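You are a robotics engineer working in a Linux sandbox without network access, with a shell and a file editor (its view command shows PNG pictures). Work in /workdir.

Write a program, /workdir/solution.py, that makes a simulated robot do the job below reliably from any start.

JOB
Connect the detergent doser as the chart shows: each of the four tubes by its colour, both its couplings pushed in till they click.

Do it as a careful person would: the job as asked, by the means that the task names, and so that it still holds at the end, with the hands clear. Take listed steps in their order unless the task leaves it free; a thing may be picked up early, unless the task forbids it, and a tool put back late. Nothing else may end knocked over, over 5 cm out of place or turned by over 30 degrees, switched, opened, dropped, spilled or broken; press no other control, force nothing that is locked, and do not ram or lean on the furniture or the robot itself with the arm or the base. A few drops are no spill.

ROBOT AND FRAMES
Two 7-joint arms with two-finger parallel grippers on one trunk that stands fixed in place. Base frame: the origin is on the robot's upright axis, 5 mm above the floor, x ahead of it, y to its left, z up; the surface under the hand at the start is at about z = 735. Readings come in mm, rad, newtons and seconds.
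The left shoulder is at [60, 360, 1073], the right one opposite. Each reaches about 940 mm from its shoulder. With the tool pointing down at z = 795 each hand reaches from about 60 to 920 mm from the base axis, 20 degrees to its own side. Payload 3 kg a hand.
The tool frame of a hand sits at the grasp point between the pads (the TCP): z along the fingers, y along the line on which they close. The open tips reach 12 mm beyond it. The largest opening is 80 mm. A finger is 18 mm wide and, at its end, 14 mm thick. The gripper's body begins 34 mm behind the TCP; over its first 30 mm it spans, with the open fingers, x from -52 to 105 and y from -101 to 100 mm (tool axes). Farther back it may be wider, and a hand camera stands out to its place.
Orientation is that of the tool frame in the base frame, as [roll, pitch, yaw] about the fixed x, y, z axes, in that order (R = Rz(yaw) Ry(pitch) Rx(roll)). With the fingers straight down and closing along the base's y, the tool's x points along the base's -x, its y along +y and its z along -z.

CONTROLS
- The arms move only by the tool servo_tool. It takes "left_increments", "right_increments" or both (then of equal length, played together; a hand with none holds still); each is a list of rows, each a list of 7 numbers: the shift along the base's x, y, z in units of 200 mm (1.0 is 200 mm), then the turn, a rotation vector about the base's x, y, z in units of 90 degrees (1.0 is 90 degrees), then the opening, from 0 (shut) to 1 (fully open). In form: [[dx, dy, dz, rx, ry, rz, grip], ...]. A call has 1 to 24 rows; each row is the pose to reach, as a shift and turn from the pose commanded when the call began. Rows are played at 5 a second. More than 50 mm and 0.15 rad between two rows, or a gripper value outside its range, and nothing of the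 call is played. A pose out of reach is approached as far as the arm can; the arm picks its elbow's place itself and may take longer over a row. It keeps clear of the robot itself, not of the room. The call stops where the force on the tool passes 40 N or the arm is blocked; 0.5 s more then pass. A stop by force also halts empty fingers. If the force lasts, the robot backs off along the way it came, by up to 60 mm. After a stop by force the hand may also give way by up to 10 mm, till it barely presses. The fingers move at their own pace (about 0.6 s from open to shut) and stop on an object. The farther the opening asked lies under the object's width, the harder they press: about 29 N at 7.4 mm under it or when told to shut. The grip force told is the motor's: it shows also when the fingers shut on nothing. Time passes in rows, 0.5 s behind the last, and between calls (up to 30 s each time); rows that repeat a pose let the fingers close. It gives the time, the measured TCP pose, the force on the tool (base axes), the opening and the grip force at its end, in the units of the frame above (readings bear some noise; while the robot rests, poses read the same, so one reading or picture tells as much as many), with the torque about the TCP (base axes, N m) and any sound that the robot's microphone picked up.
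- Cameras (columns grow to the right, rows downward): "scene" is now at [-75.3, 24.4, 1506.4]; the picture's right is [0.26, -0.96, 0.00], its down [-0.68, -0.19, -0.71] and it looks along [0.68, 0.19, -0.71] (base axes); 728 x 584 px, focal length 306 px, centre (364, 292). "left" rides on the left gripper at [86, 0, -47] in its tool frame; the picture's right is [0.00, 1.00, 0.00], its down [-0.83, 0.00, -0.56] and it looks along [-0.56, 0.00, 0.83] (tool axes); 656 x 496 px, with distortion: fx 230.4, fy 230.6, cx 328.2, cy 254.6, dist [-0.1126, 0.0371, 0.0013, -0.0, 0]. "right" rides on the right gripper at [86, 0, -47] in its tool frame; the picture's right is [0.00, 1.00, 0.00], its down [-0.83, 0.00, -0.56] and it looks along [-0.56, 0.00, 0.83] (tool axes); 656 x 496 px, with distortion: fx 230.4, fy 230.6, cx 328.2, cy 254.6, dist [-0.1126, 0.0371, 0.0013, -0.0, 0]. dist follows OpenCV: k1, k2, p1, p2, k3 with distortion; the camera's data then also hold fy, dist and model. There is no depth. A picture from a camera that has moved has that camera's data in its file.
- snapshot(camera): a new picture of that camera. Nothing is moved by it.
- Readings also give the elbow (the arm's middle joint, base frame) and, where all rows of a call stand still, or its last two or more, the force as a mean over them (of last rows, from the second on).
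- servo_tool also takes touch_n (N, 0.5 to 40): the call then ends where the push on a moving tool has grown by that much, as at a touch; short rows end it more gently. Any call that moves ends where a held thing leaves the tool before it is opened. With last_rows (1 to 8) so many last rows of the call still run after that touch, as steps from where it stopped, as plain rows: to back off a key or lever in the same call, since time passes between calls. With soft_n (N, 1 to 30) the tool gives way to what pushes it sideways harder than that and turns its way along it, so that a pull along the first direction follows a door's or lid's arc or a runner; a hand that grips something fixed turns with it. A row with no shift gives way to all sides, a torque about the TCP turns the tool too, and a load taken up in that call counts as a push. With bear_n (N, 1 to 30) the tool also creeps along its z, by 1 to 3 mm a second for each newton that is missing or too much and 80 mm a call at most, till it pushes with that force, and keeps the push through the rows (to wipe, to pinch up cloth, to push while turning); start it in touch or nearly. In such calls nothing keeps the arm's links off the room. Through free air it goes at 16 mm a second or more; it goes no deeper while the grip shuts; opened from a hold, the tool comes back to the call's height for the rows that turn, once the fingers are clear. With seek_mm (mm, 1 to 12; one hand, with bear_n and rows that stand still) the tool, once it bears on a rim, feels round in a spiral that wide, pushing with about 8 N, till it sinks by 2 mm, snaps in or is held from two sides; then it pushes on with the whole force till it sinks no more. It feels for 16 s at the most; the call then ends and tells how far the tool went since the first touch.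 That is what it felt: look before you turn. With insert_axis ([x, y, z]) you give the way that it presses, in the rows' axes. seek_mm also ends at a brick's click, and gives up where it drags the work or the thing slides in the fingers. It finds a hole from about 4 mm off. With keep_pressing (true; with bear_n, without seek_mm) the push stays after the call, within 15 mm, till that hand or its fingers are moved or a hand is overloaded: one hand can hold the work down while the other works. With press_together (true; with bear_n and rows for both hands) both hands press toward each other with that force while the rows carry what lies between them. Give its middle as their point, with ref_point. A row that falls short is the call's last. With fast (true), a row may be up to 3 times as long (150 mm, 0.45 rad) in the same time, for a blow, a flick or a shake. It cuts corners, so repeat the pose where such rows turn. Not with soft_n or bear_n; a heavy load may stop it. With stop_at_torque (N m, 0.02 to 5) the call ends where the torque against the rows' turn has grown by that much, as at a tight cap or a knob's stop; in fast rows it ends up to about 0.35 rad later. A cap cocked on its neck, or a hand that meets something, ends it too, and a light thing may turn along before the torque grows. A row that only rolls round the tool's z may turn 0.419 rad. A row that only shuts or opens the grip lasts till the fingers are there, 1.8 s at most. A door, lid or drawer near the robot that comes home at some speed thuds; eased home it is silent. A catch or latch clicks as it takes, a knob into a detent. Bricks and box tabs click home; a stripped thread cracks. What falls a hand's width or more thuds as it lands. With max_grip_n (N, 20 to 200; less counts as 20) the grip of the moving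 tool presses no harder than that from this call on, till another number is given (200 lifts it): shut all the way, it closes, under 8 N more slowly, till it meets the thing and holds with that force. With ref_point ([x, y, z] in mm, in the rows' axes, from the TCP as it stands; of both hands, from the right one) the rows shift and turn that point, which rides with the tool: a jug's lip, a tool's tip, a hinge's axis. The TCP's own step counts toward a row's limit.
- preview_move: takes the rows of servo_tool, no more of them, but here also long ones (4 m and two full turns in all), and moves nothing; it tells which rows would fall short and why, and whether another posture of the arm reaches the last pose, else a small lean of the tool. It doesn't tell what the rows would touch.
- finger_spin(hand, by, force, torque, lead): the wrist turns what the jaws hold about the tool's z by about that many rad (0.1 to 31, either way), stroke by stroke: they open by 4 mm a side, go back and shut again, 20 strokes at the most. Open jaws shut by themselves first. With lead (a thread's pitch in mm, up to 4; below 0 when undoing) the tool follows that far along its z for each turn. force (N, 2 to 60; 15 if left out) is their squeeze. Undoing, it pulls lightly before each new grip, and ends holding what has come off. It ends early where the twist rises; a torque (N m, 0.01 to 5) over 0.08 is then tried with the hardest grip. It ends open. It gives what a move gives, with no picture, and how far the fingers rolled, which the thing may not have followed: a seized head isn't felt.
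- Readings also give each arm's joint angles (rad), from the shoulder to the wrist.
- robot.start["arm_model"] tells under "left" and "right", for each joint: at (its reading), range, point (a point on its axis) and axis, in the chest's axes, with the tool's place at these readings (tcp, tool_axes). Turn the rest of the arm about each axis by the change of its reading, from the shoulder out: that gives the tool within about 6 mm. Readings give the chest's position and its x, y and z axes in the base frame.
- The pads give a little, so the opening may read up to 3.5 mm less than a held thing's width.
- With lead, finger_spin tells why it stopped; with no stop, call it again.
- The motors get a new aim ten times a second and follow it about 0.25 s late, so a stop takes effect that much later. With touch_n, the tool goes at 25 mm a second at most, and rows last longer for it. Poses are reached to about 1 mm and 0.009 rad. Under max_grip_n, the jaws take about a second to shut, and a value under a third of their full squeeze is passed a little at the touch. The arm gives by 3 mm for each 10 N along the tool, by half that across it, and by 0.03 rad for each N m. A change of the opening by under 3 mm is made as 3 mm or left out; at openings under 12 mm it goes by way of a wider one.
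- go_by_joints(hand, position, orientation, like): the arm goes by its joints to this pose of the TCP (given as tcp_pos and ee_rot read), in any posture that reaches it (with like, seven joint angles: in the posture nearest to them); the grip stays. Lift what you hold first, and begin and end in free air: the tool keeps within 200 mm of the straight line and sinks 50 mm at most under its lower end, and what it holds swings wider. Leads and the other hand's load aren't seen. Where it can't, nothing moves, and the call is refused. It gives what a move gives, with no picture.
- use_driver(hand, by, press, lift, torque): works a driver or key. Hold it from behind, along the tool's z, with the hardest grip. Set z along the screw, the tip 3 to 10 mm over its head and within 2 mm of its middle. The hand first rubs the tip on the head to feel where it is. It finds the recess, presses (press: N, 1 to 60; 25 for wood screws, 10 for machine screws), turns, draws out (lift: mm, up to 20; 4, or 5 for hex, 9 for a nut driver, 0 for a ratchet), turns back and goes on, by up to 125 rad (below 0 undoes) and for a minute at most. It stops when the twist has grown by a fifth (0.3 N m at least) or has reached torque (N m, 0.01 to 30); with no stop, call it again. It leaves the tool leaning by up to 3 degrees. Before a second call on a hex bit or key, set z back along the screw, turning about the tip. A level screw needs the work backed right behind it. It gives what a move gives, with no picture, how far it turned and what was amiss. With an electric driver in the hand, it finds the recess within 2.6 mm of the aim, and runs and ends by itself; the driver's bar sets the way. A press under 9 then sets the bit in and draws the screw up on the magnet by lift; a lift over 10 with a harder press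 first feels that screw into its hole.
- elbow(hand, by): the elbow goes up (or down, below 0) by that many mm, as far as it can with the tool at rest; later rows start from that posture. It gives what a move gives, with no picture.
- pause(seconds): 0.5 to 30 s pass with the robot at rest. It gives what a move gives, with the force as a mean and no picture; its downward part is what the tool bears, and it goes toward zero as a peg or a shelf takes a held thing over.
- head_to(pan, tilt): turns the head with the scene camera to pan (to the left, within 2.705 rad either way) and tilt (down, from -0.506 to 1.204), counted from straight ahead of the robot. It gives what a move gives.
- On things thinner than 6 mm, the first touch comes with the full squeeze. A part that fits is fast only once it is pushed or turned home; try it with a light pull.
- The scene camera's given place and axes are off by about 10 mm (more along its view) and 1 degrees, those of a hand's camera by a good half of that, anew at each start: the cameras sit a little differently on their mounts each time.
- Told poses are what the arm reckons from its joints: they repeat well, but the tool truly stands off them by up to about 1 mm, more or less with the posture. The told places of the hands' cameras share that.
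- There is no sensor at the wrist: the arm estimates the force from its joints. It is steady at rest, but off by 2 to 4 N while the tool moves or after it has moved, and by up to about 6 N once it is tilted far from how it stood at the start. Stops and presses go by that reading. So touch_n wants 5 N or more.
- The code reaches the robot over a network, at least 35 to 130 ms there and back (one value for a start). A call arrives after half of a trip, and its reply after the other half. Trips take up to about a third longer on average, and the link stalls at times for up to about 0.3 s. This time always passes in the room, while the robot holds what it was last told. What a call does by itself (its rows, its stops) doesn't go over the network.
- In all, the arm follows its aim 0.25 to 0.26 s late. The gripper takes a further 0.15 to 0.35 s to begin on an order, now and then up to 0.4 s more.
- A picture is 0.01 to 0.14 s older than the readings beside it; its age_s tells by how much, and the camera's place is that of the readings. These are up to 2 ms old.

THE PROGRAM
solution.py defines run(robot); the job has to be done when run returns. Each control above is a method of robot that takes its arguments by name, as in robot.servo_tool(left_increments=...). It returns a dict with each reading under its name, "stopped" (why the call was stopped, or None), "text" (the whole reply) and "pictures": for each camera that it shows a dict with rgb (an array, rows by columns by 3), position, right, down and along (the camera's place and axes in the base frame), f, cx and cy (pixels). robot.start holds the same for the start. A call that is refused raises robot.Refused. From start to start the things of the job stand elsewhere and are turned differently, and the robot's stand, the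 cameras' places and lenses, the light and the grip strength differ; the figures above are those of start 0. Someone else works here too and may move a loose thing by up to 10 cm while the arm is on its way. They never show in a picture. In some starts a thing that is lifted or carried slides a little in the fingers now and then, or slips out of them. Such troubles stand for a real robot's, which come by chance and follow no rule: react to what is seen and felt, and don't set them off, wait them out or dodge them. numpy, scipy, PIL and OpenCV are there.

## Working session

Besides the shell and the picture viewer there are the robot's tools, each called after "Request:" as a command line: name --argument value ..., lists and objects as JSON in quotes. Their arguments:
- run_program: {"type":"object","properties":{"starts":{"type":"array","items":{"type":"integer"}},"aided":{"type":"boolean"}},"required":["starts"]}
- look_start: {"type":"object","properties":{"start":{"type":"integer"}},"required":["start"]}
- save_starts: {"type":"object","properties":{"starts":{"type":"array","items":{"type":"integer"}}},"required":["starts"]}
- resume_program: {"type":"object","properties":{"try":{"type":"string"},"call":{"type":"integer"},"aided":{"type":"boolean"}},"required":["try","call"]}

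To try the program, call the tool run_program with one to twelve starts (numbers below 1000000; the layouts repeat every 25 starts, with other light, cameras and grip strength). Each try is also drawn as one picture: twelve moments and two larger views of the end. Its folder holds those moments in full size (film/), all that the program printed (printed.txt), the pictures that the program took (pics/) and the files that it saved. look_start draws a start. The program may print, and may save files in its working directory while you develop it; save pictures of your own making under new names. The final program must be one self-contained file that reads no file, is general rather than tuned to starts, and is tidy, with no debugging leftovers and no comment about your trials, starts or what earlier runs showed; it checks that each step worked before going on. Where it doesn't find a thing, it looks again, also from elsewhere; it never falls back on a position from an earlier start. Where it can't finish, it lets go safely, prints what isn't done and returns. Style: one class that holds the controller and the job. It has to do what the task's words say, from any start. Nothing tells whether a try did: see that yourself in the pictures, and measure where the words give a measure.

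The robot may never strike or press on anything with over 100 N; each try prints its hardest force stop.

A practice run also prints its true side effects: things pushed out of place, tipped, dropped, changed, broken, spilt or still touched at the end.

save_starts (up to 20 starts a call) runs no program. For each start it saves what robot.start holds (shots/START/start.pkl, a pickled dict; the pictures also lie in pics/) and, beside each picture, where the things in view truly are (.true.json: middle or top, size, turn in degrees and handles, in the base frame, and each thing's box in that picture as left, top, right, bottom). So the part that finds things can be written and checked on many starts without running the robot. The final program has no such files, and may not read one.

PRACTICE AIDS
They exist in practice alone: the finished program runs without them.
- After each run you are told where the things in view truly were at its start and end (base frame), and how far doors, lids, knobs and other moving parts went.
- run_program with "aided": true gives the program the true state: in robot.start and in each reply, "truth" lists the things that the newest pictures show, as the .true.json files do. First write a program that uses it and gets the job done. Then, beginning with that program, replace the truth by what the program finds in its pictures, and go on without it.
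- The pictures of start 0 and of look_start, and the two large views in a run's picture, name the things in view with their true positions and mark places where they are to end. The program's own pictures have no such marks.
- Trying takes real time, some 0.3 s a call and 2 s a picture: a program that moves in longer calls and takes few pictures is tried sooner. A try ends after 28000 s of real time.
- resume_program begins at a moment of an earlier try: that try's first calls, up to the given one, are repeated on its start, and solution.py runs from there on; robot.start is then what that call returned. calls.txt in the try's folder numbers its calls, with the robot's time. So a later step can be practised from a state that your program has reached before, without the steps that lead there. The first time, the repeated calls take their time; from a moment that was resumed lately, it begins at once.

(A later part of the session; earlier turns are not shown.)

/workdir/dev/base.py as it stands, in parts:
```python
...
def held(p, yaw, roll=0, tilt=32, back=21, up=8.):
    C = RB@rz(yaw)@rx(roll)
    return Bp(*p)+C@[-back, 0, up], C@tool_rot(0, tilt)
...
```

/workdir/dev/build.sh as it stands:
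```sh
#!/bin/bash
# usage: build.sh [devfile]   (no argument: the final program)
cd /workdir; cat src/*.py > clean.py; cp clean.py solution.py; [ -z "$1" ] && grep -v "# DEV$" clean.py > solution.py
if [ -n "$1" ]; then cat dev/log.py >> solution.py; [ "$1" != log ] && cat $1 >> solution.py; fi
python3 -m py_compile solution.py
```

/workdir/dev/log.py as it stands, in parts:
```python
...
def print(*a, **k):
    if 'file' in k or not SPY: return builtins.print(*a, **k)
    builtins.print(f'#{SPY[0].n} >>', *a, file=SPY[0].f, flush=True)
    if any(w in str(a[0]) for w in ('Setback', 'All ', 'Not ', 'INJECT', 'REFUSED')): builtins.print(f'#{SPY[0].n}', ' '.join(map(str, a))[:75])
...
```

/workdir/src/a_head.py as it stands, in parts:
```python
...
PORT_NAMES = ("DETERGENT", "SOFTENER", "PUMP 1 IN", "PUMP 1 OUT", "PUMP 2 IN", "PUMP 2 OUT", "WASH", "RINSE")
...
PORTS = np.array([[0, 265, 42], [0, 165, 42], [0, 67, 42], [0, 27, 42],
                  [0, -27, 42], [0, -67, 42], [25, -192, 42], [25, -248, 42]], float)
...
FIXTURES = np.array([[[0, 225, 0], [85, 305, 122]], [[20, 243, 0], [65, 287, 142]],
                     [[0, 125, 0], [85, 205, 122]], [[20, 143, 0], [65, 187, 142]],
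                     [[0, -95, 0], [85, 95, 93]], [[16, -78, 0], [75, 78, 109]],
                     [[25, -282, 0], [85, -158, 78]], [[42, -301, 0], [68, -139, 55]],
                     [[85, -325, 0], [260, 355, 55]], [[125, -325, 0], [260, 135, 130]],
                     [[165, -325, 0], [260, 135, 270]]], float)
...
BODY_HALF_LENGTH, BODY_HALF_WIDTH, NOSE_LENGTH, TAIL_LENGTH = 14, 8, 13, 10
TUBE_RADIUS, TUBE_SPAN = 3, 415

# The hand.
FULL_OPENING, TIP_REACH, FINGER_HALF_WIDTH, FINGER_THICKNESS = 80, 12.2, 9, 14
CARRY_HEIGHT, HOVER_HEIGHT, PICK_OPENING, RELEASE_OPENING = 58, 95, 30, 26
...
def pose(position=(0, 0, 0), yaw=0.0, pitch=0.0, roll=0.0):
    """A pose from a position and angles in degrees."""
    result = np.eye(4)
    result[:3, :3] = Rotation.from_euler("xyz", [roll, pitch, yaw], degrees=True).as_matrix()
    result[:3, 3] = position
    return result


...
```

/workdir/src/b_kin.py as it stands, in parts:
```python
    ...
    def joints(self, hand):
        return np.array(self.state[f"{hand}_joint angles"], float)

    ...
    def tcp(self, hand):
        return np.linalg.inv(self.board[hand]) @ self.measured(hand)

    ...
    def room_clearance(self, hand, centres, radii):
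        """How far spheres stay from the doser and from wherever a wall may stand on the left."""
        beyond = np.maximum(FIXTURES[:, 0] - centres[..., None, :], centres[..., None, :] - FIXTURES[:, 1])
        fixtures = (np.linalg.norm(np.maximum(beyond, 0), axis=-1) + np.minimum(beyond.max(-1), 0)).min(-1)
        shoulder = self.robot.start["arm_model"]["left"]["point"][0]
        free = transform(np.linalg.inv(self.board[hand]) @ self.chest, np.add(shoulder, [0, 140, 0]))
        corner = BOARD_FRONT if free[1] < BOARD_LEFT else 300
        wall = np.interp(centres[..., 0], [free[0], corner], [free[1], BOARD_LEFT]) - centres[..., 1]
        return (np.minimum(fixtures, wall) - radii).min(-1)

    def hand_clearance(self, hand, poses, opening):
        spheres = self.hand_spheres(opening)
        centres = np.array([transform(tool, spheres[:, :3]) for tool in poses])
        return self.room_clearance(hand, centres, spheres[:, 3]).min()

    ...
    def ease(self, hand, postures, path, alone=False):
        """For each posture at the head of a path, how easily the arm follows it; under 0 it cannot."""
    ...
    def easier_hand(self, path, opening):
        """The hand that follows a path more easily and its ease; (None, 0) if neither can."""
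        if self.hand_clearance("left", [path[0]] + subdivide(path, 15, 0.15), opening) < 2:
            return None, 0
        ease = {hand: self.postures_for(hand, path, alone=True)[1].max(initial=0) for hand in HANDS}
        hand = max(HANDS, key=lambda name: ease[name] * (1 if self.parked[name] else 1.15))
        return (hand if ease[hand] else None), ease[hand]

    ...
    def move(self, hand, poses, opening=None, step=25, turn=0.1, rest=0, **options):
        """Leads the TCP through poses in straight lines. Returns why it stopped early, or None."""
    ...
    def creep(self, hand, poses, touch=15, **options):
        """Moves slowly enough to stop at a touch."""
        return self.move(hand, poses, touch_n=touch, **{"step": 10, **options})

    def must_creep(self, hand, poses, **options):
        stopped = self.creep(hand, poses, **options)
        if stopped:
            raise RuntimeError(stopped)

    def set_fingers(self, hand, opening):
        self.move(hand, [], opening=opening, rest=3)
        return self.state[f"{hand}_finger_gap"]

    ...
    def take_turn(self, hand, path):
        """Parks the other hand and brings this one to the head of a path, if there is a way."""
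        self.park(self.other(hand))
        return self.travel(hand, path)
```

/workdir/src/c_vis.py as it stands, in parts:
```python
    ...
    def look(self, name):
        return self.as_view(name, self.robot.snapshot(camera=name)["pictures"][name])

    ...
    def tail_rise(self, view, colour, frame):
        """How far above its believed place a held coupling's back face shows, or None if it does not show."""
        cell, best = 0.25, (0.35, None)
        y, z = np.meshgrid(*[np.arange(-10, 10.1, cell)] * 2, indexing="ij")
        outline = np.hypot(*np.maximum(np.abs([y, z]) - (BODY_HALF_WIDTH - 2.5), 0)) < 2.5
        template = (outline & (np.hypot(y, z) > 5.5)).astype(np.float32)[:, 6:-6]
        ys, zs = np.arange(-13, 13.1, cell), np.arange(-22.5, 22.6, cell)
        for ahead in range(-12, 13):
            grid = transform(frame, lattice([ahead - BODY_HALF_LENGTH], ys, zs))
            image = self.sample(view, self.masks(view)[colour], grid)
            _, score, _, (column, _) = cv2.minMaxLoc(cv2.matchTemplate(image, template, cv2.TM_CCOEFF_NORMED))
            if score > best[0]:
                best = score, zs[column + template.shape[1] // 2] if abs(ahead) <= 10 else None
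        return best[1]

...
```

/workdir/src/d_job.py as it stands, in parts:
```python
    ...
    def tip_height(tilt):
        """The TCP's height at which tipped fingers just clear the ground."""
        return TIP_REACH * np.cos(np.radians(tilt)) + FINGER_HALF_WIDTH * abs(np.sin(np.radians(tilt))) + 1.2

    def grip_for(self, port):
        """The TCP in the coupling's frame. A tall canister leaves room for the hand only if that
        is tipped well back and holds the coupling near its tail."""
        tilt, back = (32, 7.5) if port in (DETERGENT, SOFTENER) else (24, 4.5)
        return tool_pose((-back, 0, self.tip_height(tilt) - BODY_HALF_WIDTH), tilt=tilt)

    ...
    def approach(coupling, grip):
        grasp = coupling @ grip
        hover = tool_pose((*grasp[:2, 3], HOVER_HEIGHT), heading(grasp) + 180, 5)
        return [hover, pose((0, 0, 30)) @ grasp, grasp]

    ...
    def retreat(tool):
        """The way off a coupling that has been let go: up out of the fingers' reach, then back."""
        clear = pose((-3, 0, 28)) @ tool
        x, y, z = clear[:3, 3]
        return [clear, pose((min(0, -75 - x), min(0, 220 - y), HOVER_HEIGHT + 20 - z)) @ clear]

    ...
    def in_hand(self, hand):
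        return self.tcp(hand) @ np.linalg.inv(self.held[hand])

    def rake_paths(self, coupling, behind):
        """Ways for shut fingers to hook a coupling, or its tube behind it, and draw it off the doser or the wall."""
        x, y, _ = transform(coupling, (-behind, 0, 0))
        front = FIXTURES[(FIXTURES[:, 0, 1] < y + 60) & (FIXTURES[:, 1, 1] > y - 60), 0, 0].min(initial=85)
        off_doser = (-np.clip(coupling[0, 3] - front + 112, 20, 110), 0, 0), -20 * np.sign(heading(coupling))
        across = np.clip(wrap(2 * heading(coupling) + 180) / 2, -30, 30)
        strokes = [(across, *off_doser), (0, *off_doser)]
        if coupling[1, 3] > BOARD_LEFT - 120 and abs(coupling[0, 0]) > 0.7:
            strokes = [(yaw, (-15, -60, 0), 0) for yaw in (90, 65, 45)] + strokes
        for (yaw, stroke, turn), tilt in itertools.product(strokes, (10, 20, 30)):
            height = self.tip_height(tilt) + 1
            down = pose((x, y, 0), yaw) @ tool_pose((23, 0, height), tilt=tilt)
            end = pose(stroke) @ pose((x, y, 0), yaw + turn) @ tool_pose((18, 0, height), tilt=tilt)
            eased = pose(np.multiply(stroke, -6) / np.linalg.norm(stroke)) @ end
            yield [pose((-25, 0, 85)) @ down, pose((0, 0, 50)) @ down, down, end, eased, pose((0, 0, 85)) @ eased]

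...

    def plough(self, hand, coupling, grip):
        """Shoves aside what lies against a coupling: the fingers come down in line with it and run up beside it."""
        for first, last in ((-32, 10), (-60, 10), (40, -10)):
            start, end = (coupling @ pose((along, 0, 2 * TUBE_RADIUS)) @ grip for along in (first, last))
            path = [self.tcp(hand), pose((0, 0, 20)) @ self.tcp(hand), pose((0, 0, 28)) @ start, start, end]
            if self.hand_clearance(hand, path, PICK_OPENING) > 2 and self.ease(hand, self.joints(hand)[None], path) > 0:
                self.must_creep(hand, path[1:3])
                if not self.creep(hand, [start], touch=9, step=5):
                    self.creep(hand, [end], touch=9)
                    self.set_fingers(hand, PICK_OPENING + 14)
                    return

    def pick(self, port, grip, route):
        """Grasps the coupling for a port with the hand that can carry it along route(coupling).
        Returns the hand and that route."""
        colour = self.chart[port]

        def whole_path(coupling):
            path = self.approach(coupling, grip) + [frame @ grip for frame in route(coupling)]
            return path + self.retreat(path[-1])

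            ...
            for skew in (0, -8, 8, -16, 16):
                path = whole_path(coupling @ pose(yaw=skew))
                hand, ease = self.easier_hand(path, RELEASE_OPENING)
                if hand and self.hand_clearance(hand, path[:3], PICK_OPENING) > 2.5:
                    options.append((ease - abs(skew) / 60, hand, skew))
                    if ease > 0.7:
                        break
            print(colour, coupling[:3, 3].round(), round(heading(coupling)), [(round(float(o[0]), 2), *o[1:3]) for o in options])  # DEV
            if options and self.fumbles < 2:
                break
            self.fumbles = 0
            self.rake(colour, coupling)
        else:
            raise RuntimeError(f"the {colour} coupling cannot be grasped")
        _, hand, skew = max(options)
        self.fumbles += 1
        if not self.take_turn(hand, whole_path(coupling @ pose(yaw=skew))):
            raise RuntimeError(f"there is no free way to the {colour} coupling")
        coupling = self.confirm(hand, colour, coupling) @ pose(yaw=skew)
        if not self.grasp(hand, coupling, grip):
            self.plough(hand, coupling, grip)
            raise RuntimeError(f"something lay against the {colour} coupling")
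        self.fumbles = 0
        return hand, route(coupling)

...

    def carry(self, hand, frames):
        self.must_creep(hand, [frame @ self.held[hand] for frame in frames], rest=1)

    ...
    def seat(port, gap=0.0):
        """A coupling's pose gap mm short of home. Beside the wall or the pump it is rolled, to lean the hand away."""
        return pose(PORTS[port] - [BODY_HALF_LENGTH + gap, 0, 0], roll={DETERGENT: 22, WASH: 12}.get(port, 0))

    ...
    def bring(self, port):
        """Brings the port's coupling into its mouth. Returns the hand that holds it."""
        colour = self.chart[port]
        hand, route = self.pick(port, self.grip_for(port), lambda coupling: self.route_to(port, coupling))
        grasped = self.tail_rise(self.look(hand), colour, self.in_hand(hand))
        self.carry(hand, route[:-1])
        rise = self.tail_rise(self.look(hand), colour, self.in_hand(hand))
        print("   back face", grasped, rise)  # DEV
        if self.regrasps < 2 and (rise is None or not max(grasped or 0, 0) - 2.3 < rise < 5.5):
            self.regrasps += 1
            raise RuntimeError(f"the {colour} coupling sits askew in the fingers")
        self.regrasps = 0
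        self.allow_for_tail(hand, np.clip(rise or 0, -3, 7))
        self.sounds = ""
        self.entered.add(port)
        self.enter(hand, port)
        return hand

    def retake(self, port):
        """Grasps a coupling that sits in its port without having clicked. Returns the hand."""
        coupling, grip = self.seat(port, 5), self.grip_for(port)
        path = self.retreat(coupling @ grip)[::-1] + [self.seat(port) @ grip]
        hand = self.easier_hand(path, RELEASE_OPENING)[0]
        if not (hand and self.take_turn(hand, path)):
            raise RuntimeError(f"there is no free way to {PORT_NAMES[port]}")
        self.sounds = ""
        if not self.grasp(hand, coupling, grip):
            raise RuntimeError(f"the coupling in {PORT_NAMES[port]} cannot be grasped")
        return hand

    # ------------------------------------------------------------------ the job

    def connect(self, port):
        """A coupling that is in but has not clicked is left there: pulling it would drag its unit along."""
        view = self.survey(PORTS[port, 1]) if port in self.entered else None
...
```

```bash
cd /workdir && python3 - <<'E'
p='src/d_job.py'; s=open(p).read()
s=s.replace("abs(np.sin(np.radians(tilt))) + 1.2","abs(np.sin(np.radians(tilt))) + 1.9")
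s=s.replace("height = self.tip_height(tilt) + 1\n","height = self.tip_height(tilt) + 0.5\n")
old=s[s.index('    def plough('):s.index('    def pick(')]
s=s.replace(old,'')
old=s[s.index('        if not self.grasp(hand, coupling, grip):\n            self.plough'):s.index('    def carry(')]
new='''        if not self.straddle(hand, coupling, grip):
            slid = any(self.slide_up_to(hand, coupling, grip, along) for along in (-32, -60, 40))
            # The first slide shoves the neighbours aside and may move the coupling too: it takes a new look.
            if not slid or self.fumbles == 1:
                self.set_fingers(hand, PICK_OPENING + 12 * slid)
                raise RuntimeError(f"something lay against the {colour} coupling")
        self.grasp(hand, coupling, grip)
        self.fumbles = 0
        return hand, route(coupling)

    def straddle(self, hand, coupling, grip):
        """Lowers the open fingers round a coupling. Returns whether they came down at least as far as onto a tube."""
        _, above, aim = self.approach(coupling, grip)
        self.must_creep(hand, [above], opening=PICK_OPENING)
        self.creep(hand, [aim], touch=9, step=3.5)
        return self.tcp(hand)[2, 3] - aim[2, 3] < 2 * TUBE_RADIUS

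    def slide_up_to(self, hand, coupling, grip, along):
        """Brings the fingers down some way along a coupling's axis and slides them to its sides, if they can."""
        low = pose((0, 0, TUBE_RADIUS)) @ coupling
        landing = low @ pose((along, 0, 0))
        path = [self.tcp(hand), pose((0, 0, 20)) @ self.tcp(hand), *self.approach(landing, grip)[1:], low @ grip]
        if self.hand_clearance(hand, path, PICK_OPENING) < 2 or self.ease(hand, self.joints(hand)[None], path) <= 0:
            return False
        self.must_creep(hand, [path[1]])
        if not self.straddle(hand, landing, grip):
            return False
        raised = self.tcp(hand)[2, 3] + 1 - path[-1][2, 3]
        return not self.creep(hand, [pose((0, 0, raised)) @ tool for tool in path[-2:]], touch=9)

    def grasp(self, hand, coupling, grip):
        """Shuts the fingers on the coupling between them; higher up, if they catch a tube beside it."""
        aim = coupling @ grip
        short = self.tcp(hand)[2, 3] - aim[2, 3]
        for lift in (short + 0.5, max(short + 1, 1.5 * TUBE_RADIUS)):
            if lift > 1:
                self.move(hand, [pose((0, 0, lift)) @ aim])
            gap = self.set_fingers(hand, 0)
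            if -2.5 < gap - 2 * BODY_HALF_WIDTH <= 1:
                self.held[hand] = pose((0, 0, self.tcp(hand)[2, 3] - aim[2, 3])) @ grip
                return
            print("   gap", gap, lift)  # DEV
            self.set_fingers(hand, PICK_OPENING)
        raise RuntimeError(f"the fingers shut to {gap} mm, which is not a coupling's width")

'''
s=s.replace(old,new)
s=s.replace("if options and self.fumbles < 2:","if options and self.fumbles < 3:")
old=s[s.index('    def retake('):s.index('    # ------------------------------------------------------------------ the job')]
new='''    def retake(self, port):
        """Grasps a coupling that hangs in its port without having clicked and lifts its tail. Returns the hand."""
        coupling, grip = self.seat(port, 7), pose((0, 0, -4)) @ self.grip_for(port)
        path = self.retreat(coupling @ grip)[::-1] + [self.seat(port) @ grip]
        hand = self.easier_hand(path, RELEASE_OPENING)[0]
        if not (hand and self.take_turn(hand, path) and self.straddle(hand, coupling, grip)):
            raise RuntimeError(f"there is no free way to the coupling in {PORT_NAMES[port]}")
        self.sounds = ""
        self.grasp(hand, coupling, grip)
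        rise = self.tail_rise(self.look(hand), self.chart[port], self.in_hand(hand))
        print("   retake", rise)  # DEV
        self.held[hand] = pose((0, 0, -0.8 * np.clip(rise or 0, -12, 0))) @ self.held[hand]
        self.creep(hand, [coupling @ self.held[hand]], step=2)
        return hand

'''
s=s.replace(old,new)
s=s.replace('''        if self.regrasps < 2 and (rise is None or not max(grasped or 0, 0) - 2.3 < rise < 5.5):''','''        expected = grasped if grasped is not None and 0 < grasped < 5.5 else 0
        if self.regrasps < 2 and (rise is None or not expected - 2.3 < rise < 5.5):''')
open(p,'w').write(s)

p='src/b_kin.py'; s=open(p).read()
s=s.replace('''        """How far spheres stay from the doser and from wherever a wall may stand on the left."""
        beyond = np.maximum(FIXTURES[:, 0] - centres[..., None, :], centres[..., None, :] - FIXTURES[:, 1])
''','''        """How far spheres stay from the doser, its plugged couplings and wherever a wall may stand on the left."""
        boxes = np.concatenate([FIXTURES, PORTS[sorted(self.plugged), None] + PLUGGED_BOX])
        beyond = np.maximum(boxes[:, 0] - centres[..., None, :], centres[..., None, :] - boxes[:, 1])
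''')
open(p,'w').write(s)
p='src/a_head.py'; s=open(p).read()
s=s.replace("TUBE_RADIUS, TUBE_SPAN = 3, 415\n","TUBE_RADIUS, TUBE_SPAN = 3, 415\nPLUGGED_BOX = np.array([[-42, -8, -8], [0, 8, 8]])\n")
open(p,'w').write(s)
p='src/c_vis.py'; s=open(p).read()
s=s.replace("np.arange(-22.5, 22.6, cell)","np.arange(-24.5, 18.6, cell)")
open(p,'w').write(s)
E
sed -i "s/^FAULTS = .*/FAULTS = ['drop', 'drop', 'drop', 'drop', 'half', 'half', None]/" dev/inject.py
dev/build.sh dev/inject.py && bash dev/dryall.sh 2>&1 | tail -60
```

```text
 0    sim 319 calls 149 hops 46 cpu 10 
 1    sim 326 calls 152 hops 49 cpu 9 
 2    sim 317 calls 148 hops 45 cpu 9 
 3    sim 336 calls 157 hops 54 cpu 10 
 4    sim 311 calls 145 hops 42 cpu 9 
 5    sim 317 calls 148 hops 45 cpu 10 
 6    sim 322 calls 150 hops 47 cpu 10 
 7    CLEAR swing left 1    sim 336 calls 157 hops 54 cpu 10 
 8    sim 315 calls 147 hops 44 cpu 10 
 9    sim 313 calls 146 hops 43 cpu 9 
 10    sim 343 calls 160 hops 57 cpu 10 
 11    sim 324 calls 151 hops 48 cpu 10
```

Request:
run_program --starts '[58,59,60,61,75,76,77,82]' --aided true

```text
start 58: the program ran to its end; ended at 1612 s after 894 calls; force stops 0; side effects: none; picture: runs/012_start58/film.png
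truly, at the start (base frame, mm): green tube middle [491.0, 55.0, 756.0]; green coupling middle [483.0, 268.0, 760.0], turned -95.0 degrees; green coupling middle [499.0, -157.0, 760.0], turned -129.0 degrees; blue tube middle [536.0, 117.0, 756.0]; blue coupling middle [528.0, 330.0, 760.0], turned -107.0 degrees; blue coupling middle [544.0, -95.0, 760.0], turned -104.0 degrees; orange tube middle [585.0, 59.0, 756.0]; orange coupling middle [577.0, 271.0, 760.0], turned -93.0 degrees; orange coupling middle [593.0, -153.0, 760.0], turned -113.0 degrees; pink tube middle [630.0, 121.0, 756.0]; pink coupling middle [622.0, 333.0, 760.0], turned -107.0 degrees; pink coupling middle [638.0, -92.0, 760.0], turned -104.0 degrees; detergent canister middle [726.0, 374.0, 823.0], turned -88.0 degrees; softener canister middle [730.0, 275.0, 823.0], turned -88.0 degrees
truly, at the end (base frame, mm): green tube middle [600.0, 23.0, 781.0]; green coupling middle [686.0, 135.0, 794.0], turned 58.0 degrees; green coupling middle [719.0, -83.0, 795.0], turned -87.0 degrees; blue tube middle [560.0, 354.0, 779.0]; blue coupling middle [665.0, 378.0, 776.0], turned -78.0 degrees; blue coupling middle [677.0, 372.0, 794.0], turned -86.0 degrees; orange tube middle [599.0, -54.0, 774.0]; orange coupling middle [690.0, 41.0, 794.0], turned 41.0 degrees; orange coupling middle [721.0, -139.0, 794.0], turned -170.0 degrees; pink tube middle [588.0, 151.0, 777.0]; pink coupling middle [681.0, 272.0, 794.0], turned -87.0 degrees; pink coupling middle [688.0, 81.0, 795.0], turned -81.0 degrees
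#51   INJECT half
#55 Setback: DETERGENT did not click
#67 Setback: the fingers shut to 0.0 mm, which is not a coupling's width
#157   INJECT drop at [ -86.7 -202.9   58. ] -56
#160 Setback: the coupling slipped out of the fingers
#197   INJECT drop at [-96.7 141.2  57.9] 11
#200 Setback: the coupling slipped out of the fingers
#258 Setback: no loose blue coupling is in sight
#288 Setback: no loose blue coupling is in sight
#318 Setback: no loose blue coupling is in sight
#348 Setback: no loose blue coupling is in sight
#378 Setback: no loose blue coupling is in sight
#408 Setback: no loose blue coupling is in sight
#456   INJECT drop at [-181.6  108.5   58.8] 34
#459 Setback: the coupling slipped out of the fingers
#489   INJECT drop at [-164.7 -232.5   58.3] -28
#492 Setback: the coupling slipped out of the fingers
#549 Setback: no loose blue coupling is in sight
#579 Setback: no loose blue coupling is in sight
#609 Setback: no loose blue coupling is in sight
#639 Setback: no loose blue coupling is in sight
#669 Setback: no loose blue coupling is in sight
#699 Setback: no loose blue coupling is in sight
#735 Setback: no loose blue coupling is in sight
#765 Setback: no loose blue coupling is in sight
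#795 Setback: no loose blue coupling is in sight
#825 Setback: no loose blue coupling is in sight
#855 Setback: no loose blue coupling is in sight
#885 Setback: no loose blue coupling is in sight
#894 Not connected: PUMP 1 IN.

start 59: the program ran to its end; ended at 611 s after 343 calls; force stops 0; side effects: none; picture: runs/012_start59/film.png
truly, at the start (base frame, mm): green tube middle [560.0, 196.0, 755.0]; green coupling middle [543.0, 408.0, 759.0], turned -90.0 degrees; green coupling middle [578.0, -16.0, 759.0], turned -113.0 degrees; blue tube middle [602.0, 260.0, 755.0]; blue coupling middle [585.0, 471.0, 759.0], turned -102.0 degrees; blue coupling middle [619.0, 48.0, 759.0], turned -100.0 degrees; orange tube middle [654.0, 204.0, 755.0]; orange coupling middle [637.0, 415.0, 759.0], turned -90.0 degrees; orange coupling middle [671.0, -8.0, 759.0], turned -106.0 degrees; pink tube middle [696.0, 267.0, 755.0]; pink coupling middle [678.0, 479.0, 759.0], turned -102.0 degrees; pink coupling middle [713.0, 55.0, 759.0], turned -100.0 degrees; softener canister middle [789.0, 425.0, 822.0], turned -85.0 degrees; detergent canister middle [781.0, 525.0, 822.0], turned -85.0 degrees; inlet block middle [833.0, 43.0, 790.0], turned -85.0 degrees
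truly, at the end (base frame, mm): green tube middle [671.0, 167.0, 779.0]; green coupling middle [752.0, 284.0, 793.0], turned 0.0 degrees; green coupling middle [794.0, 67.0, 793.0], turned -86.0 degrees; blue tube middle [635.0, 418.0, 775.0]; blue coupling middle [732.0, 521.0, 793.0], turned 93.0 degrees; blue coupling middle [747.0, 323.0, 793.0], turned 148.0 degrees; orange tube middle [671.0, 92.0, 772.0]; orange coupling middle [758.0, 190.0, 793.0], turned -34.0 degrees; orange coupling middle [798.0, 12.0, 793.0], turned -163.0 degrees; pink tube middle [642.0, 320.0, 772.0]; pink coupling middle [740.0, 421.0, 793.0], turned 2.0 degrees; pink coupling middle [755.0, 230.0, 793.0], turned 175.0 degrees
#46   INJECT drop at [-128.2  217.5   58. ] 23
#49 Setback: the coupling slipped out of the fingers
#112   INJECT half
#116 Setback: PUMP 2 IN did not click
#139   INJECT drop at [-80.1 170.6  58.1] 0
#142 Setback: the coupling slipped out of the fingers
#179   INJECT drop at [-166.7  -22.6   57.1] -60
#182 Setback: the coupling slipped out of the fingers
#215   INJECT drop at [-96.7 -84.5  57.2] 0
#218 Setback: the coupling slipped out of the fingers
#265   INJECT drop at [-105.7   58.1   56. ] 0
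#268 Setback: the coupling slipped out of the fingers
#282 Setback: the green coupling sits askew in the fingers
#318   INJECT half
#322 Setback: WASH did not click
#343 All eight couplings clicked in as the chart shows.

start 60: the program ran to its end; ended at 1537 s after 867 calls; force stops 0; side effects: none; picture: runs/012_start60/film.png
truly, at the start (base frame, mm): green tube middle [588.0, 151.0, 751.0]; green coupling middle [580.0, 363.0, 756.0], turned -95.0 degrees; green coupling middle [595.0, -61.0, 756.0], turned -129.0 degrees; blue tube middle [632.0, 213.0, 751.0]; blue coupling middle [625.0, 425.0, 756.0], turned -107.0 degrees; blue coupling middle [640.0, 0.0, 756.0], turned -104.0 degrees; orange tube middle [682.0, 154.0, 751.0]; orange coupling middle [674.0, 367.0, 756.0], turned -93.0 degrees; orange coupling middle [689.0, -58.0, 756.0], turned -113.0 degrees; pink tube middle [726.0, 216.0, 751.0]; pink coupling middle [719.0, 428.0, 756.0], turned -107.0 degrees; pink coupling middle [734.0, 4.0, 756.0], turned -104.0 degrees; detergent canister middle [823.0, 470.0, 819.0], turned -88.0 degrees; softener canister middle [827.0, 370.0, 819.0], turned -88.0 degrees; inlet block middle [853.0, -15.0, 787.0], turned -88.0 degrees
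truly, at the end (base frame, mm): green tube middle [696.0, 117.0, 774.0]; green coupling middle [783.0, 230.0, 790.0], turned 43.0 degrees; green coupling middle [814.0, 12.0, 790.0], turned -88.0 degrees; blue tube middle [672.0, 368.0, 772.0]; blue coupling middle [774.0, 468.0, 789.0], turned 90.0 degrees; blue coupling middle [781.0, 270.0, 789.0], turned 165.0 degrees; orange tube middle [766.0, -4.0, 806.0]; orange coupling middle [817.0, -44.0, 789.0], turned -89.0 degrees; orange coupling middle [786.0, 135.0, 790.0], turned -72.0 degrees; pink tube middle [676.0, 271.0, 768.0]; pink coupling middle [778.0, 368.0, 789.0], turned 13.0 degrees; pink coupling middle [785.0, 176.0, 789.0], turned -139.0 degrees
#48   INJECT drop at [-146.   213.2   58.4] 62
#51 Setback: the coupling slipped out of the fingers
#111   INJECT drop at [-75.8 -75.3  55.7] 0
#114 Setback: the coupling slipped out of the fingers
#146   INJECT half
#150 Setback: SOFTENER did not click
#200   INJECT half
#204 Setback: PUMP 2 OUT did not click
#277   INJECT half
#281 Setback: RINSE did not click
#317   INJECT drop at [-128.2   76.1   57.3] 0
#320 Setback: the coupling slipped out of the fingers
#334 Setback: the green coupling sits askew in the fingers
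#367   INJECT drop at [-170.4 -229.2   58.3] -34
#370 Setback: the coupling slipped out of the fingers
#436 Setback: no loose green coupling is in sight
#474 Setback: no loose green coupling is in sight
#512 Setback: no loose green coupling is in sight
#550 Setback: no loose green coupling is in sight
#588 Setback: no loose green coupling is in sight
#626 Setback: no loose green coupling is in sight
#670 Setback: no loose green coupling is in sight
#708 Setback: no loose green coupling is in sight
#746 Setback: no loose green coupling is in sight
#784 Setback: no loose green coupling is in sight
#822 Setback: no loose green coupling is in sight
#860 Setback: no loose green coupling is in sight
#867 Not connected: WASH.

start 61: the program ran to its end; ended at 840 s after 470 calls; force stops 0; side effects: none; picture: runs/012_start61/film.png
truly, at the start (base frame, mm): green tube middle [546.0, 29.0, 759.0]; green coupling middle [573.0, 240.0, 763.0], turned -104.0 degrees; green coupling middle [519.0, -182.0, 763.0], turned -138.0 degrees; blue tube middle [600.0, 83.0, 759.0]; blue coupling middle [627.0, 294.0, 763.0], turned -116.0 degrees; blue coupling middle [574.0, -128.0, 763.0], turned -113.0 degrees; orange tube middle [640.0, 17.0, 759.0]; orange coupling middle [666.0, 228.0, 763.0], turned -103.0 degrees; orange coupling middle [613.0, -193.0, 763.0], turned -123.0 degrees; pink tube middle [694.0, 71.0, 759.0]; pink coupling middle [720.0, 282.0, 763.0], turned -116.0 degrees; pink coupling middle [667.0, -140.0, 763.0], turned -113.0 degrees
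truly, at the end (base frame, mm): green tube middle [648.0, -20.0, 783.0]; green coupling middle [752.0, 76.0, 797.0], turned -85.0 degrees; green coupling middle [748.0, -144.0, 797.0], turned -95.0 degrees; blue tube middle [662.0, 311.0, 787.0]; blue coupling middle [771.0, 314.0, 778.0], turned -77.0 degrees; blue coupling middle [780.0, 312.0, 797.0], turned -95.0 degrees; orange tube middle [634.0, -96.0, 775.0]; orange coupling middle [739.0, -17.0, 797.0], turned -16.0 degrees; orange coupling middle [742.0, -200.0, 797.0], turned 146.0 degrees; pink tube middle [652.0, 131.0, 776.0]; pink coupling middle [769.0, 213.0, 797.0], turned 3.0 degrees; pink coupling middle [745.0, 22.0, 797.0], turned -164.0 degrees
#50   INJECT half
#54 Setback: DETERGENT did not click
#66 Setback: the fingers shut to 0.0 mm, which is not a coupling's width
#166   INJECT half
#170 Setback: PUMP 2 IN did not click
#193   INJECT drop at [-61.9 165.   50.5] 0
#196 Setback: the coupling slipped out of the fingers
#222 Setback: the blue coupling is out of the fingers' reach
#226 Setback: the blue coupling is out of the fingers' reach
#230 Setback: the blue coupling is out of the fingers' reach
#234 Setback: the blue coupling is out of the fingers' reach
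#238 Setback: the blue coupling is out of the fingers' reach
#242 Setback: the blue coupling is out of the fingers' reach
#252   INJECT drop at [-107.8  -93.2   58. ] 16
#255 Setback: the coupling slipped out of the fingers
#285   INJECT drop at [-154.6 -344.6   58.3] -40
#288 Setback: the coupling slipped out of the fingers
#321   INJECT drop at [-203.1  125.1   58.3] 62
#324 Setback: the coupling slipped out of the fingers
#357   INJECT half
#361 Setback: WASH did not click
#404 Setback: the blue coupling is out of the fingers' reach
#408 Setback: the blue coupling is out of the fingers' reach
#412 Setback: the blue coupling is out of the fingers' reach
#416 Setback: the blue coupling is out of the fingers' reach
#420 Setback: the blue coupling is out of the fingers' reach
#424 Setback: the blue coupling is out of the fingers' reach
#438 Setback: the blue coupling is out of the fingers' reach
#442 Setback: the blue coupling is out of the fingers' reach
#446 Setback: the blue coupling is out of the fingers' reach
#450 Setback: the blue coupling is out of the fingers' reach
#454 Setback: the blue coupling is out of the fingers' reach
#458 Setback: the blue coupling is out of the fingers' reach
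#470 Not connected: PUMP 1 IN.

start 75: the program ran to its end; ended at 678 s after 382 calls; force stops 0; side effects: none; picture: runs/012_start75/film.png
truly, at the start (base frame, mm): green tube middle [486.0, 177.0, 761.0]; green coupling middle [468.0, 389.0, 765.0], turned -92.0 degrees; green coupling middle [504.0, -35.0, 765.0], turned -126.0 degrees; blue tube middle [528.0, 241.0, 761.0]; blue coupling middle [510.0, 453.0, 765.0], turned -104.0 degrees; blue coupling middle [546.0, 29.0, 765.0], turned -101.0 degrees; orange tube middle [580.0, 185.0, 761.0]; orange coupling middle [562.0, 397.0, 765.0], turned -91.0 degrees; orange coupling middle [598.0, -27.0, 765.0], turned -111.0 degrees; pink tube middle [622.0, 249.0, 761.0]; pink coupling middle [604.0, 460.0, 765.0], turned -104.0 degrees; pink coupling middle [640.0, 37.0, 765.0], turned -101.0 degrees; softener canister middle [715.0, 407.0, 828.0], turned -85.0 degrees; detergent canister middle [706.0, 507.0, 828.0], turned -85.0 degrees; inlet block middle [760.0, 25.0, 796.0], turned -85.0 degrees; dosing pump middle [728.0, 243.0, 812.0], turned -85.0 degrees
truly, at the end (base frame, mm): green tube middle [597.0, 149.0, 785.0]; green coupling middle [677.0, 265.0, 799.0], turned -103.0 degrees; green coupling middle [721.0, 49.0, 799.0], turned -84.0 degrees; blue tube middle [560.0, 399.0, 781.0]; blue coupling middle [657.0, 503.0, 799.0], turned 93.0 degrees; blue coupling middle [673.0, 305.0, 799.0], turned -179.0 degrees; orange tube middle [598.0, 73.0, 778.0]; orange coupling middle [685.0, 172.0, 799.0], turned 6.0 degrees; orange coupling middle [724.0, -7.0, 799.0], turned -148.0 degrees; pink tube middle [569.0, 298.0, 778.0]; pink coupling middle [666.0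, 403.0, 799.0], turned -39.0 degrees; pink coupling middle [681.0, 212.0, 799.0], turned 174.0 degrees
#49   INJECT drop at [-138.   215.    58.2] 45
#52 Setback: the coupling slipped out of the fingers
#85 Setback: the coupling slipped out of the fingers
#101 Setback: something lay against the orange coupling
#144   INJECT half
#148 Setback: PUMP 2 IN did not click
#172   INJECT drop at [-74.5 175.4  58.3] 5
#175 Setback: the coupling slipped out of the fingers
#210   INJECT drop at [-140.1   10.4   58.1] -6
#213 Setback: the coupling slipped out of the fingers
#247   INJECT drop at [-117.5  -96.9   57.9] 49
#250 Setback: the coupling slipped out of the fingers
#301   INJECT drop at [-112.8   64.1   56. ] 0
#304 Setback: the coupling slipped out of the fingers
#318 Setback: the green coupling sits askew in the fingers
#355   INJECT half
#359 Setback: WASH did not click
#382 All eight couplings clicked in as the chart shows.

start 76: the program ran to its end; ended at 647 s after 342 calls; force stops 0; side effects: none; picture: runs/012_start76/film.png
truly, at the start (base frame, mm): green tube middle [572.0, 122.0, 748.0]; green coupling middle [578.0, 334.0, 753.0], turned -99.0 degrees; green coupling middle [566.0, -91.0, 753.0], turned -133.0 degrees; blue tube middle [621.0, 180.0, 748.0]; blue coupling middle [627.0, 393.0, 753.0], turned -111.0 degrees; blue coupling middle [615.0, -32.0, 753.0], turned -108.0 degrees; orange tube middle [666.0, 119.0, 748.0]; orange coupling middle [672.0, 331.0, 753.0], turned -97.0 degrees; orange coupling middle [660.0, -94.0, 753.0], turned -117.0 degrees; pink tube middle [715.0, 178.0, 748.0]; pink coupling middle [721.0, 390.0, 753.0], turned -111.0 degrees; pink coupling middle [709.0, -35.0, 753.0], turned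 -108.0 degrees; softener canister middle [825.0, 325.0, 816.0], turned -92.0 degrees
truly, at the end (base frame, mm): green tube middle [679.0, 82.0, 774.0]; green coupling middle [772.0, 188.0, 787.0], turned 34.0 degrees; green coupling middle [791.0, -32.0, 787.0], turned -91.0 degrees; blue tube middle [670.0, 335.0, 770.0]; blue coupling middle [778.0, 426.0, 787.0], turned 87.0 degrees; blue coupling middle [772.0, 228.0, 787.0], turned -131.0 degrees; orange tube middle [672.0, 6.0, 766.0]; orange coupling middle [769.0, 94.0, 787.0], turned -11.0 degrees; orange coupling middle [789.0, -88.0, 787.0], turned -133.0 degrees; pink tube middle [675.0, 209.0, 772.0]; pink coupling middle [772.0, 326.0, 787.0], turned -106.0 degrees; pink coupling middle [769.0, 134.0, 787.0], turned -73.0 degrees
#90   INJECT drop at [ -87.5 -203.5   57.7] -55
#93 Setback: the coupling slipped out of the fingers
#133   INJECT half
#137 Setback: SOFTENER did not click
#170   INJECT drop at [-132.5   10.4   57.9] 0
#173 Setback: the coupling slipped out of the fingers
#204   INJECT drop at [-121.2  -78.6   58.2] 28
#207 Setback: the coupling slipped out of the fingers
#241   INJECT drop at [ -36.6 -248.    51. ] 0
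#244 Setback: the coupling slipped out of the fingers
#275   INJECT drop at [-141.7   89.    58.6] 0
#278 Setback: the coupling slipped out of the fingers
#311   INJECT drop at [-181.1 -231.    58.1] -45
#314 Setback: the coupling slipped out of the fingers
#342 All eight couplings clicked in as the chart shows.

start 77: the program ran to its end; ended at 891 s after 470 calls; force stops 0; side effects: none; picture: runs/012_start77/film.png
truly, at the start (base frame, mm): green tube middle [517.0, 136.0, 757.0]; green coupling middle [492.0, 347.0, 761.0], turned -91.0 degrees; green coupling middle [540.0, -75.0, 761.0], turned -125.0 degrees; blue tube middle [556.0, 201.0, 757.0]; blue coupling middle [532.0, 412.0, 761.0], turned -103.0 degrees; blue coupling middle [580.0, -10.0, 761.0], turned -100.0 degrees; orange tube middle [610.0, 146.0, 757.0]; orange coupling middle [586.0, 357.0, 761.0], turned -89.0 degrees; orange coupling middle [634.0, -65.0, 761.0], turned -109.0 degrees; pink tube middle [650.0, 211.0, 757.0]; pink coupling middle [626.0, 422.0, 761.0], turned -103.0 degrees; pink coupling middle [674.0, 0.0, 761.0], turned -100.0 degrees; softener canister middle [738.0, 372.0, 824.0], turned -84.0 degrees; detergent canister middle [727.0, 472.0, 824.0], turned -84.0 degrees; dosing pump middle [757.0, 208.0, 808.0], turned -84.0 degrees
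truly, at the end (base frame, mm): green tube middle [628.0, 110.0, 781.0]; green coupling middle [705.0, 229.0, 795.0], turned 89.0 degrees; green coupling middle [755.0, 15.0, 795.0], turned -79.0 degrees; blue tube middle [588.0, 361.0, 787.0]; blue coupling middle [701.0, 269.0, 795.0], turned -84.0 degrees; blue coupling middle [678.0, 465.0, 795.0], turned -82.0 degrees; orange tube middle [632.0, 34.0, 774.0]; orange coupling middle [715.0, 136.0, 795.0], turned 27.0 degrees; orange coupling middle [761.0, -41.0, 795.0], turned 165.0 degrees; pink tube middle [596.0, 262.0, 772.0]; pink coupling middle [690.0, 367.0, 795.0], turned 12.0 degrees; pink coupling middle [711.0, 176.0, 795.0], turned -170.0 degrees
#48   INJECT half
#52 Setback: DETERGENT did not click
#66 Setback: the fingers shut to 0.0 mm, which is not a coupling's width
#121 Setback: the coupling's nose did not find DETERGENT
#139 Setback: the blue coupling is out of the fingers' reach
#161 Setback: something lay against the blue coupling
#222   INJECT drop at [ -86.8 -165.2   58.1] -28
#225 Setback: the coupling slipped out of the fingers
#256   INJECT drop at [-105.   160.3   56.8] 0
#259 Setback: the coupling slipped out of the fingers
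#294   INJECT drop at [-94.9 148.2  57.2] 0
#297 Setback: the coupling slipped out of the fingers
#349   INJECT drop at [-151.1 -341.9   58.3] -34
#352 Setback: the coupling slipped out of the fingers
#386 Setback: something lay against the green coupling
#407 Setback: the green coupling sits askew in the fingers
#442   INJECT half
#446 Setback: WASH did not click
#470 All eight couplings clicked in as the chart shows.

start 82: the program ran to its end; ended at 656 s after 350 calls; force stops 1, the hardest at 46 N; side effects: none; picture: runs/012_start82/film.png
truly, at the start (base frame, mm): green tube middle [471.0, 93.0, 747.0]; green coupling middle [433.0, 302.0, 751.0], turned -87.0 degrees; green coupling middle [508.0, -116.0, 751.0], turned -121.0 degrees; blue tube middle [506.0, 160.0, 747.0]; blue coupling middle [468.0, 369.0, 751.0], turned -99.0 degrees; blue coupling middle [544.0, -49.0, 751.0], turned -96.0 degrees; orange tube middle [563.0, 110.0, 747.0]; orange coupling middle [525.0, 319.0, 751.0], turned -85.0 degrees; orange coupling middle [601.0, -100.0, 751.0], turned -105.0 degrees; pink tube middle [599.0, 177.0, 747.0]; pink coupling middle [561.0, 386.0, 751.0], turned -99.0 degrees; pink coupling middle [636.0, -32.0, 751.0], turned -96.0 degrees; detergent canister middle [658.0, 442.0, 814.0], turned -80.0 degrees; softener canister middle [676.0, 344.0, 814.0], turned -80.0 degrees; inlet block middle [757.0, -33.0, 782.0], turned -80.0 degrees; dosing pump middle [706.0, 181.0, 798.0], turned -80.0 degrees
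truly, at the end (base frame, mm): green tube middle [583.0, 76.0, 771.0]; green coupling middle [653.0, 199.0, 785.0], turned -60.0 degrees; green coupling middle [716.0, -12.0, 785.0], turned -81.0 degrees; blue tube middle [523.0, 322.0, 767.0]; blue coupling middle [610.0, 433.0, 785.0], turned 98.0 degrees; blue coupling middle [645.0, 238.0, 785.0], turned -166.0 degrees; orange tube middle [593.0, 0.0, 764.0]; orange coupling middle [669.0, 107.0, 785.0], turned -38.0 degrees; orange coupling middle [726.0, -67.0, 785.0], turned -172.0 degrees; pink tube middle [558.0, 196.0, 772.0]; pink coupling middle [628.0, 335.0, 785.0], turned -102.0 degrees; pink coupling middle [662.0, 146.0, 786.0], turned -9.0 degrees
#46   INJECT drop at [-130.6  216.7   58.2] 28
#49 Setback: the coupling slipped out of the fingers
#110   INJECT drop at [ -86.4 -221.9   57.9] -72
#113 Setback: the coupling slipped out of the fingers
#159   INJECT drop at [-119.4  126.9   58.1] 84
#162 Setback: the coupling slipped out of the fingers
#200   INJECT drop at [-39.5  66.9  41.4] 0
#203 Setback: the coupling slipped out of the fingers
#275   INJECT drop at [-154.3  100.1   57.5] 17
#278 Setback: the coupling slipped out of the fingers
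#315   INJECT drop at [ -89.3 -204.3   56.2] 0
#318 Setback: the coupling slipped out of the fingers
#350 All eight couplings clicked in as the chart shows.
```

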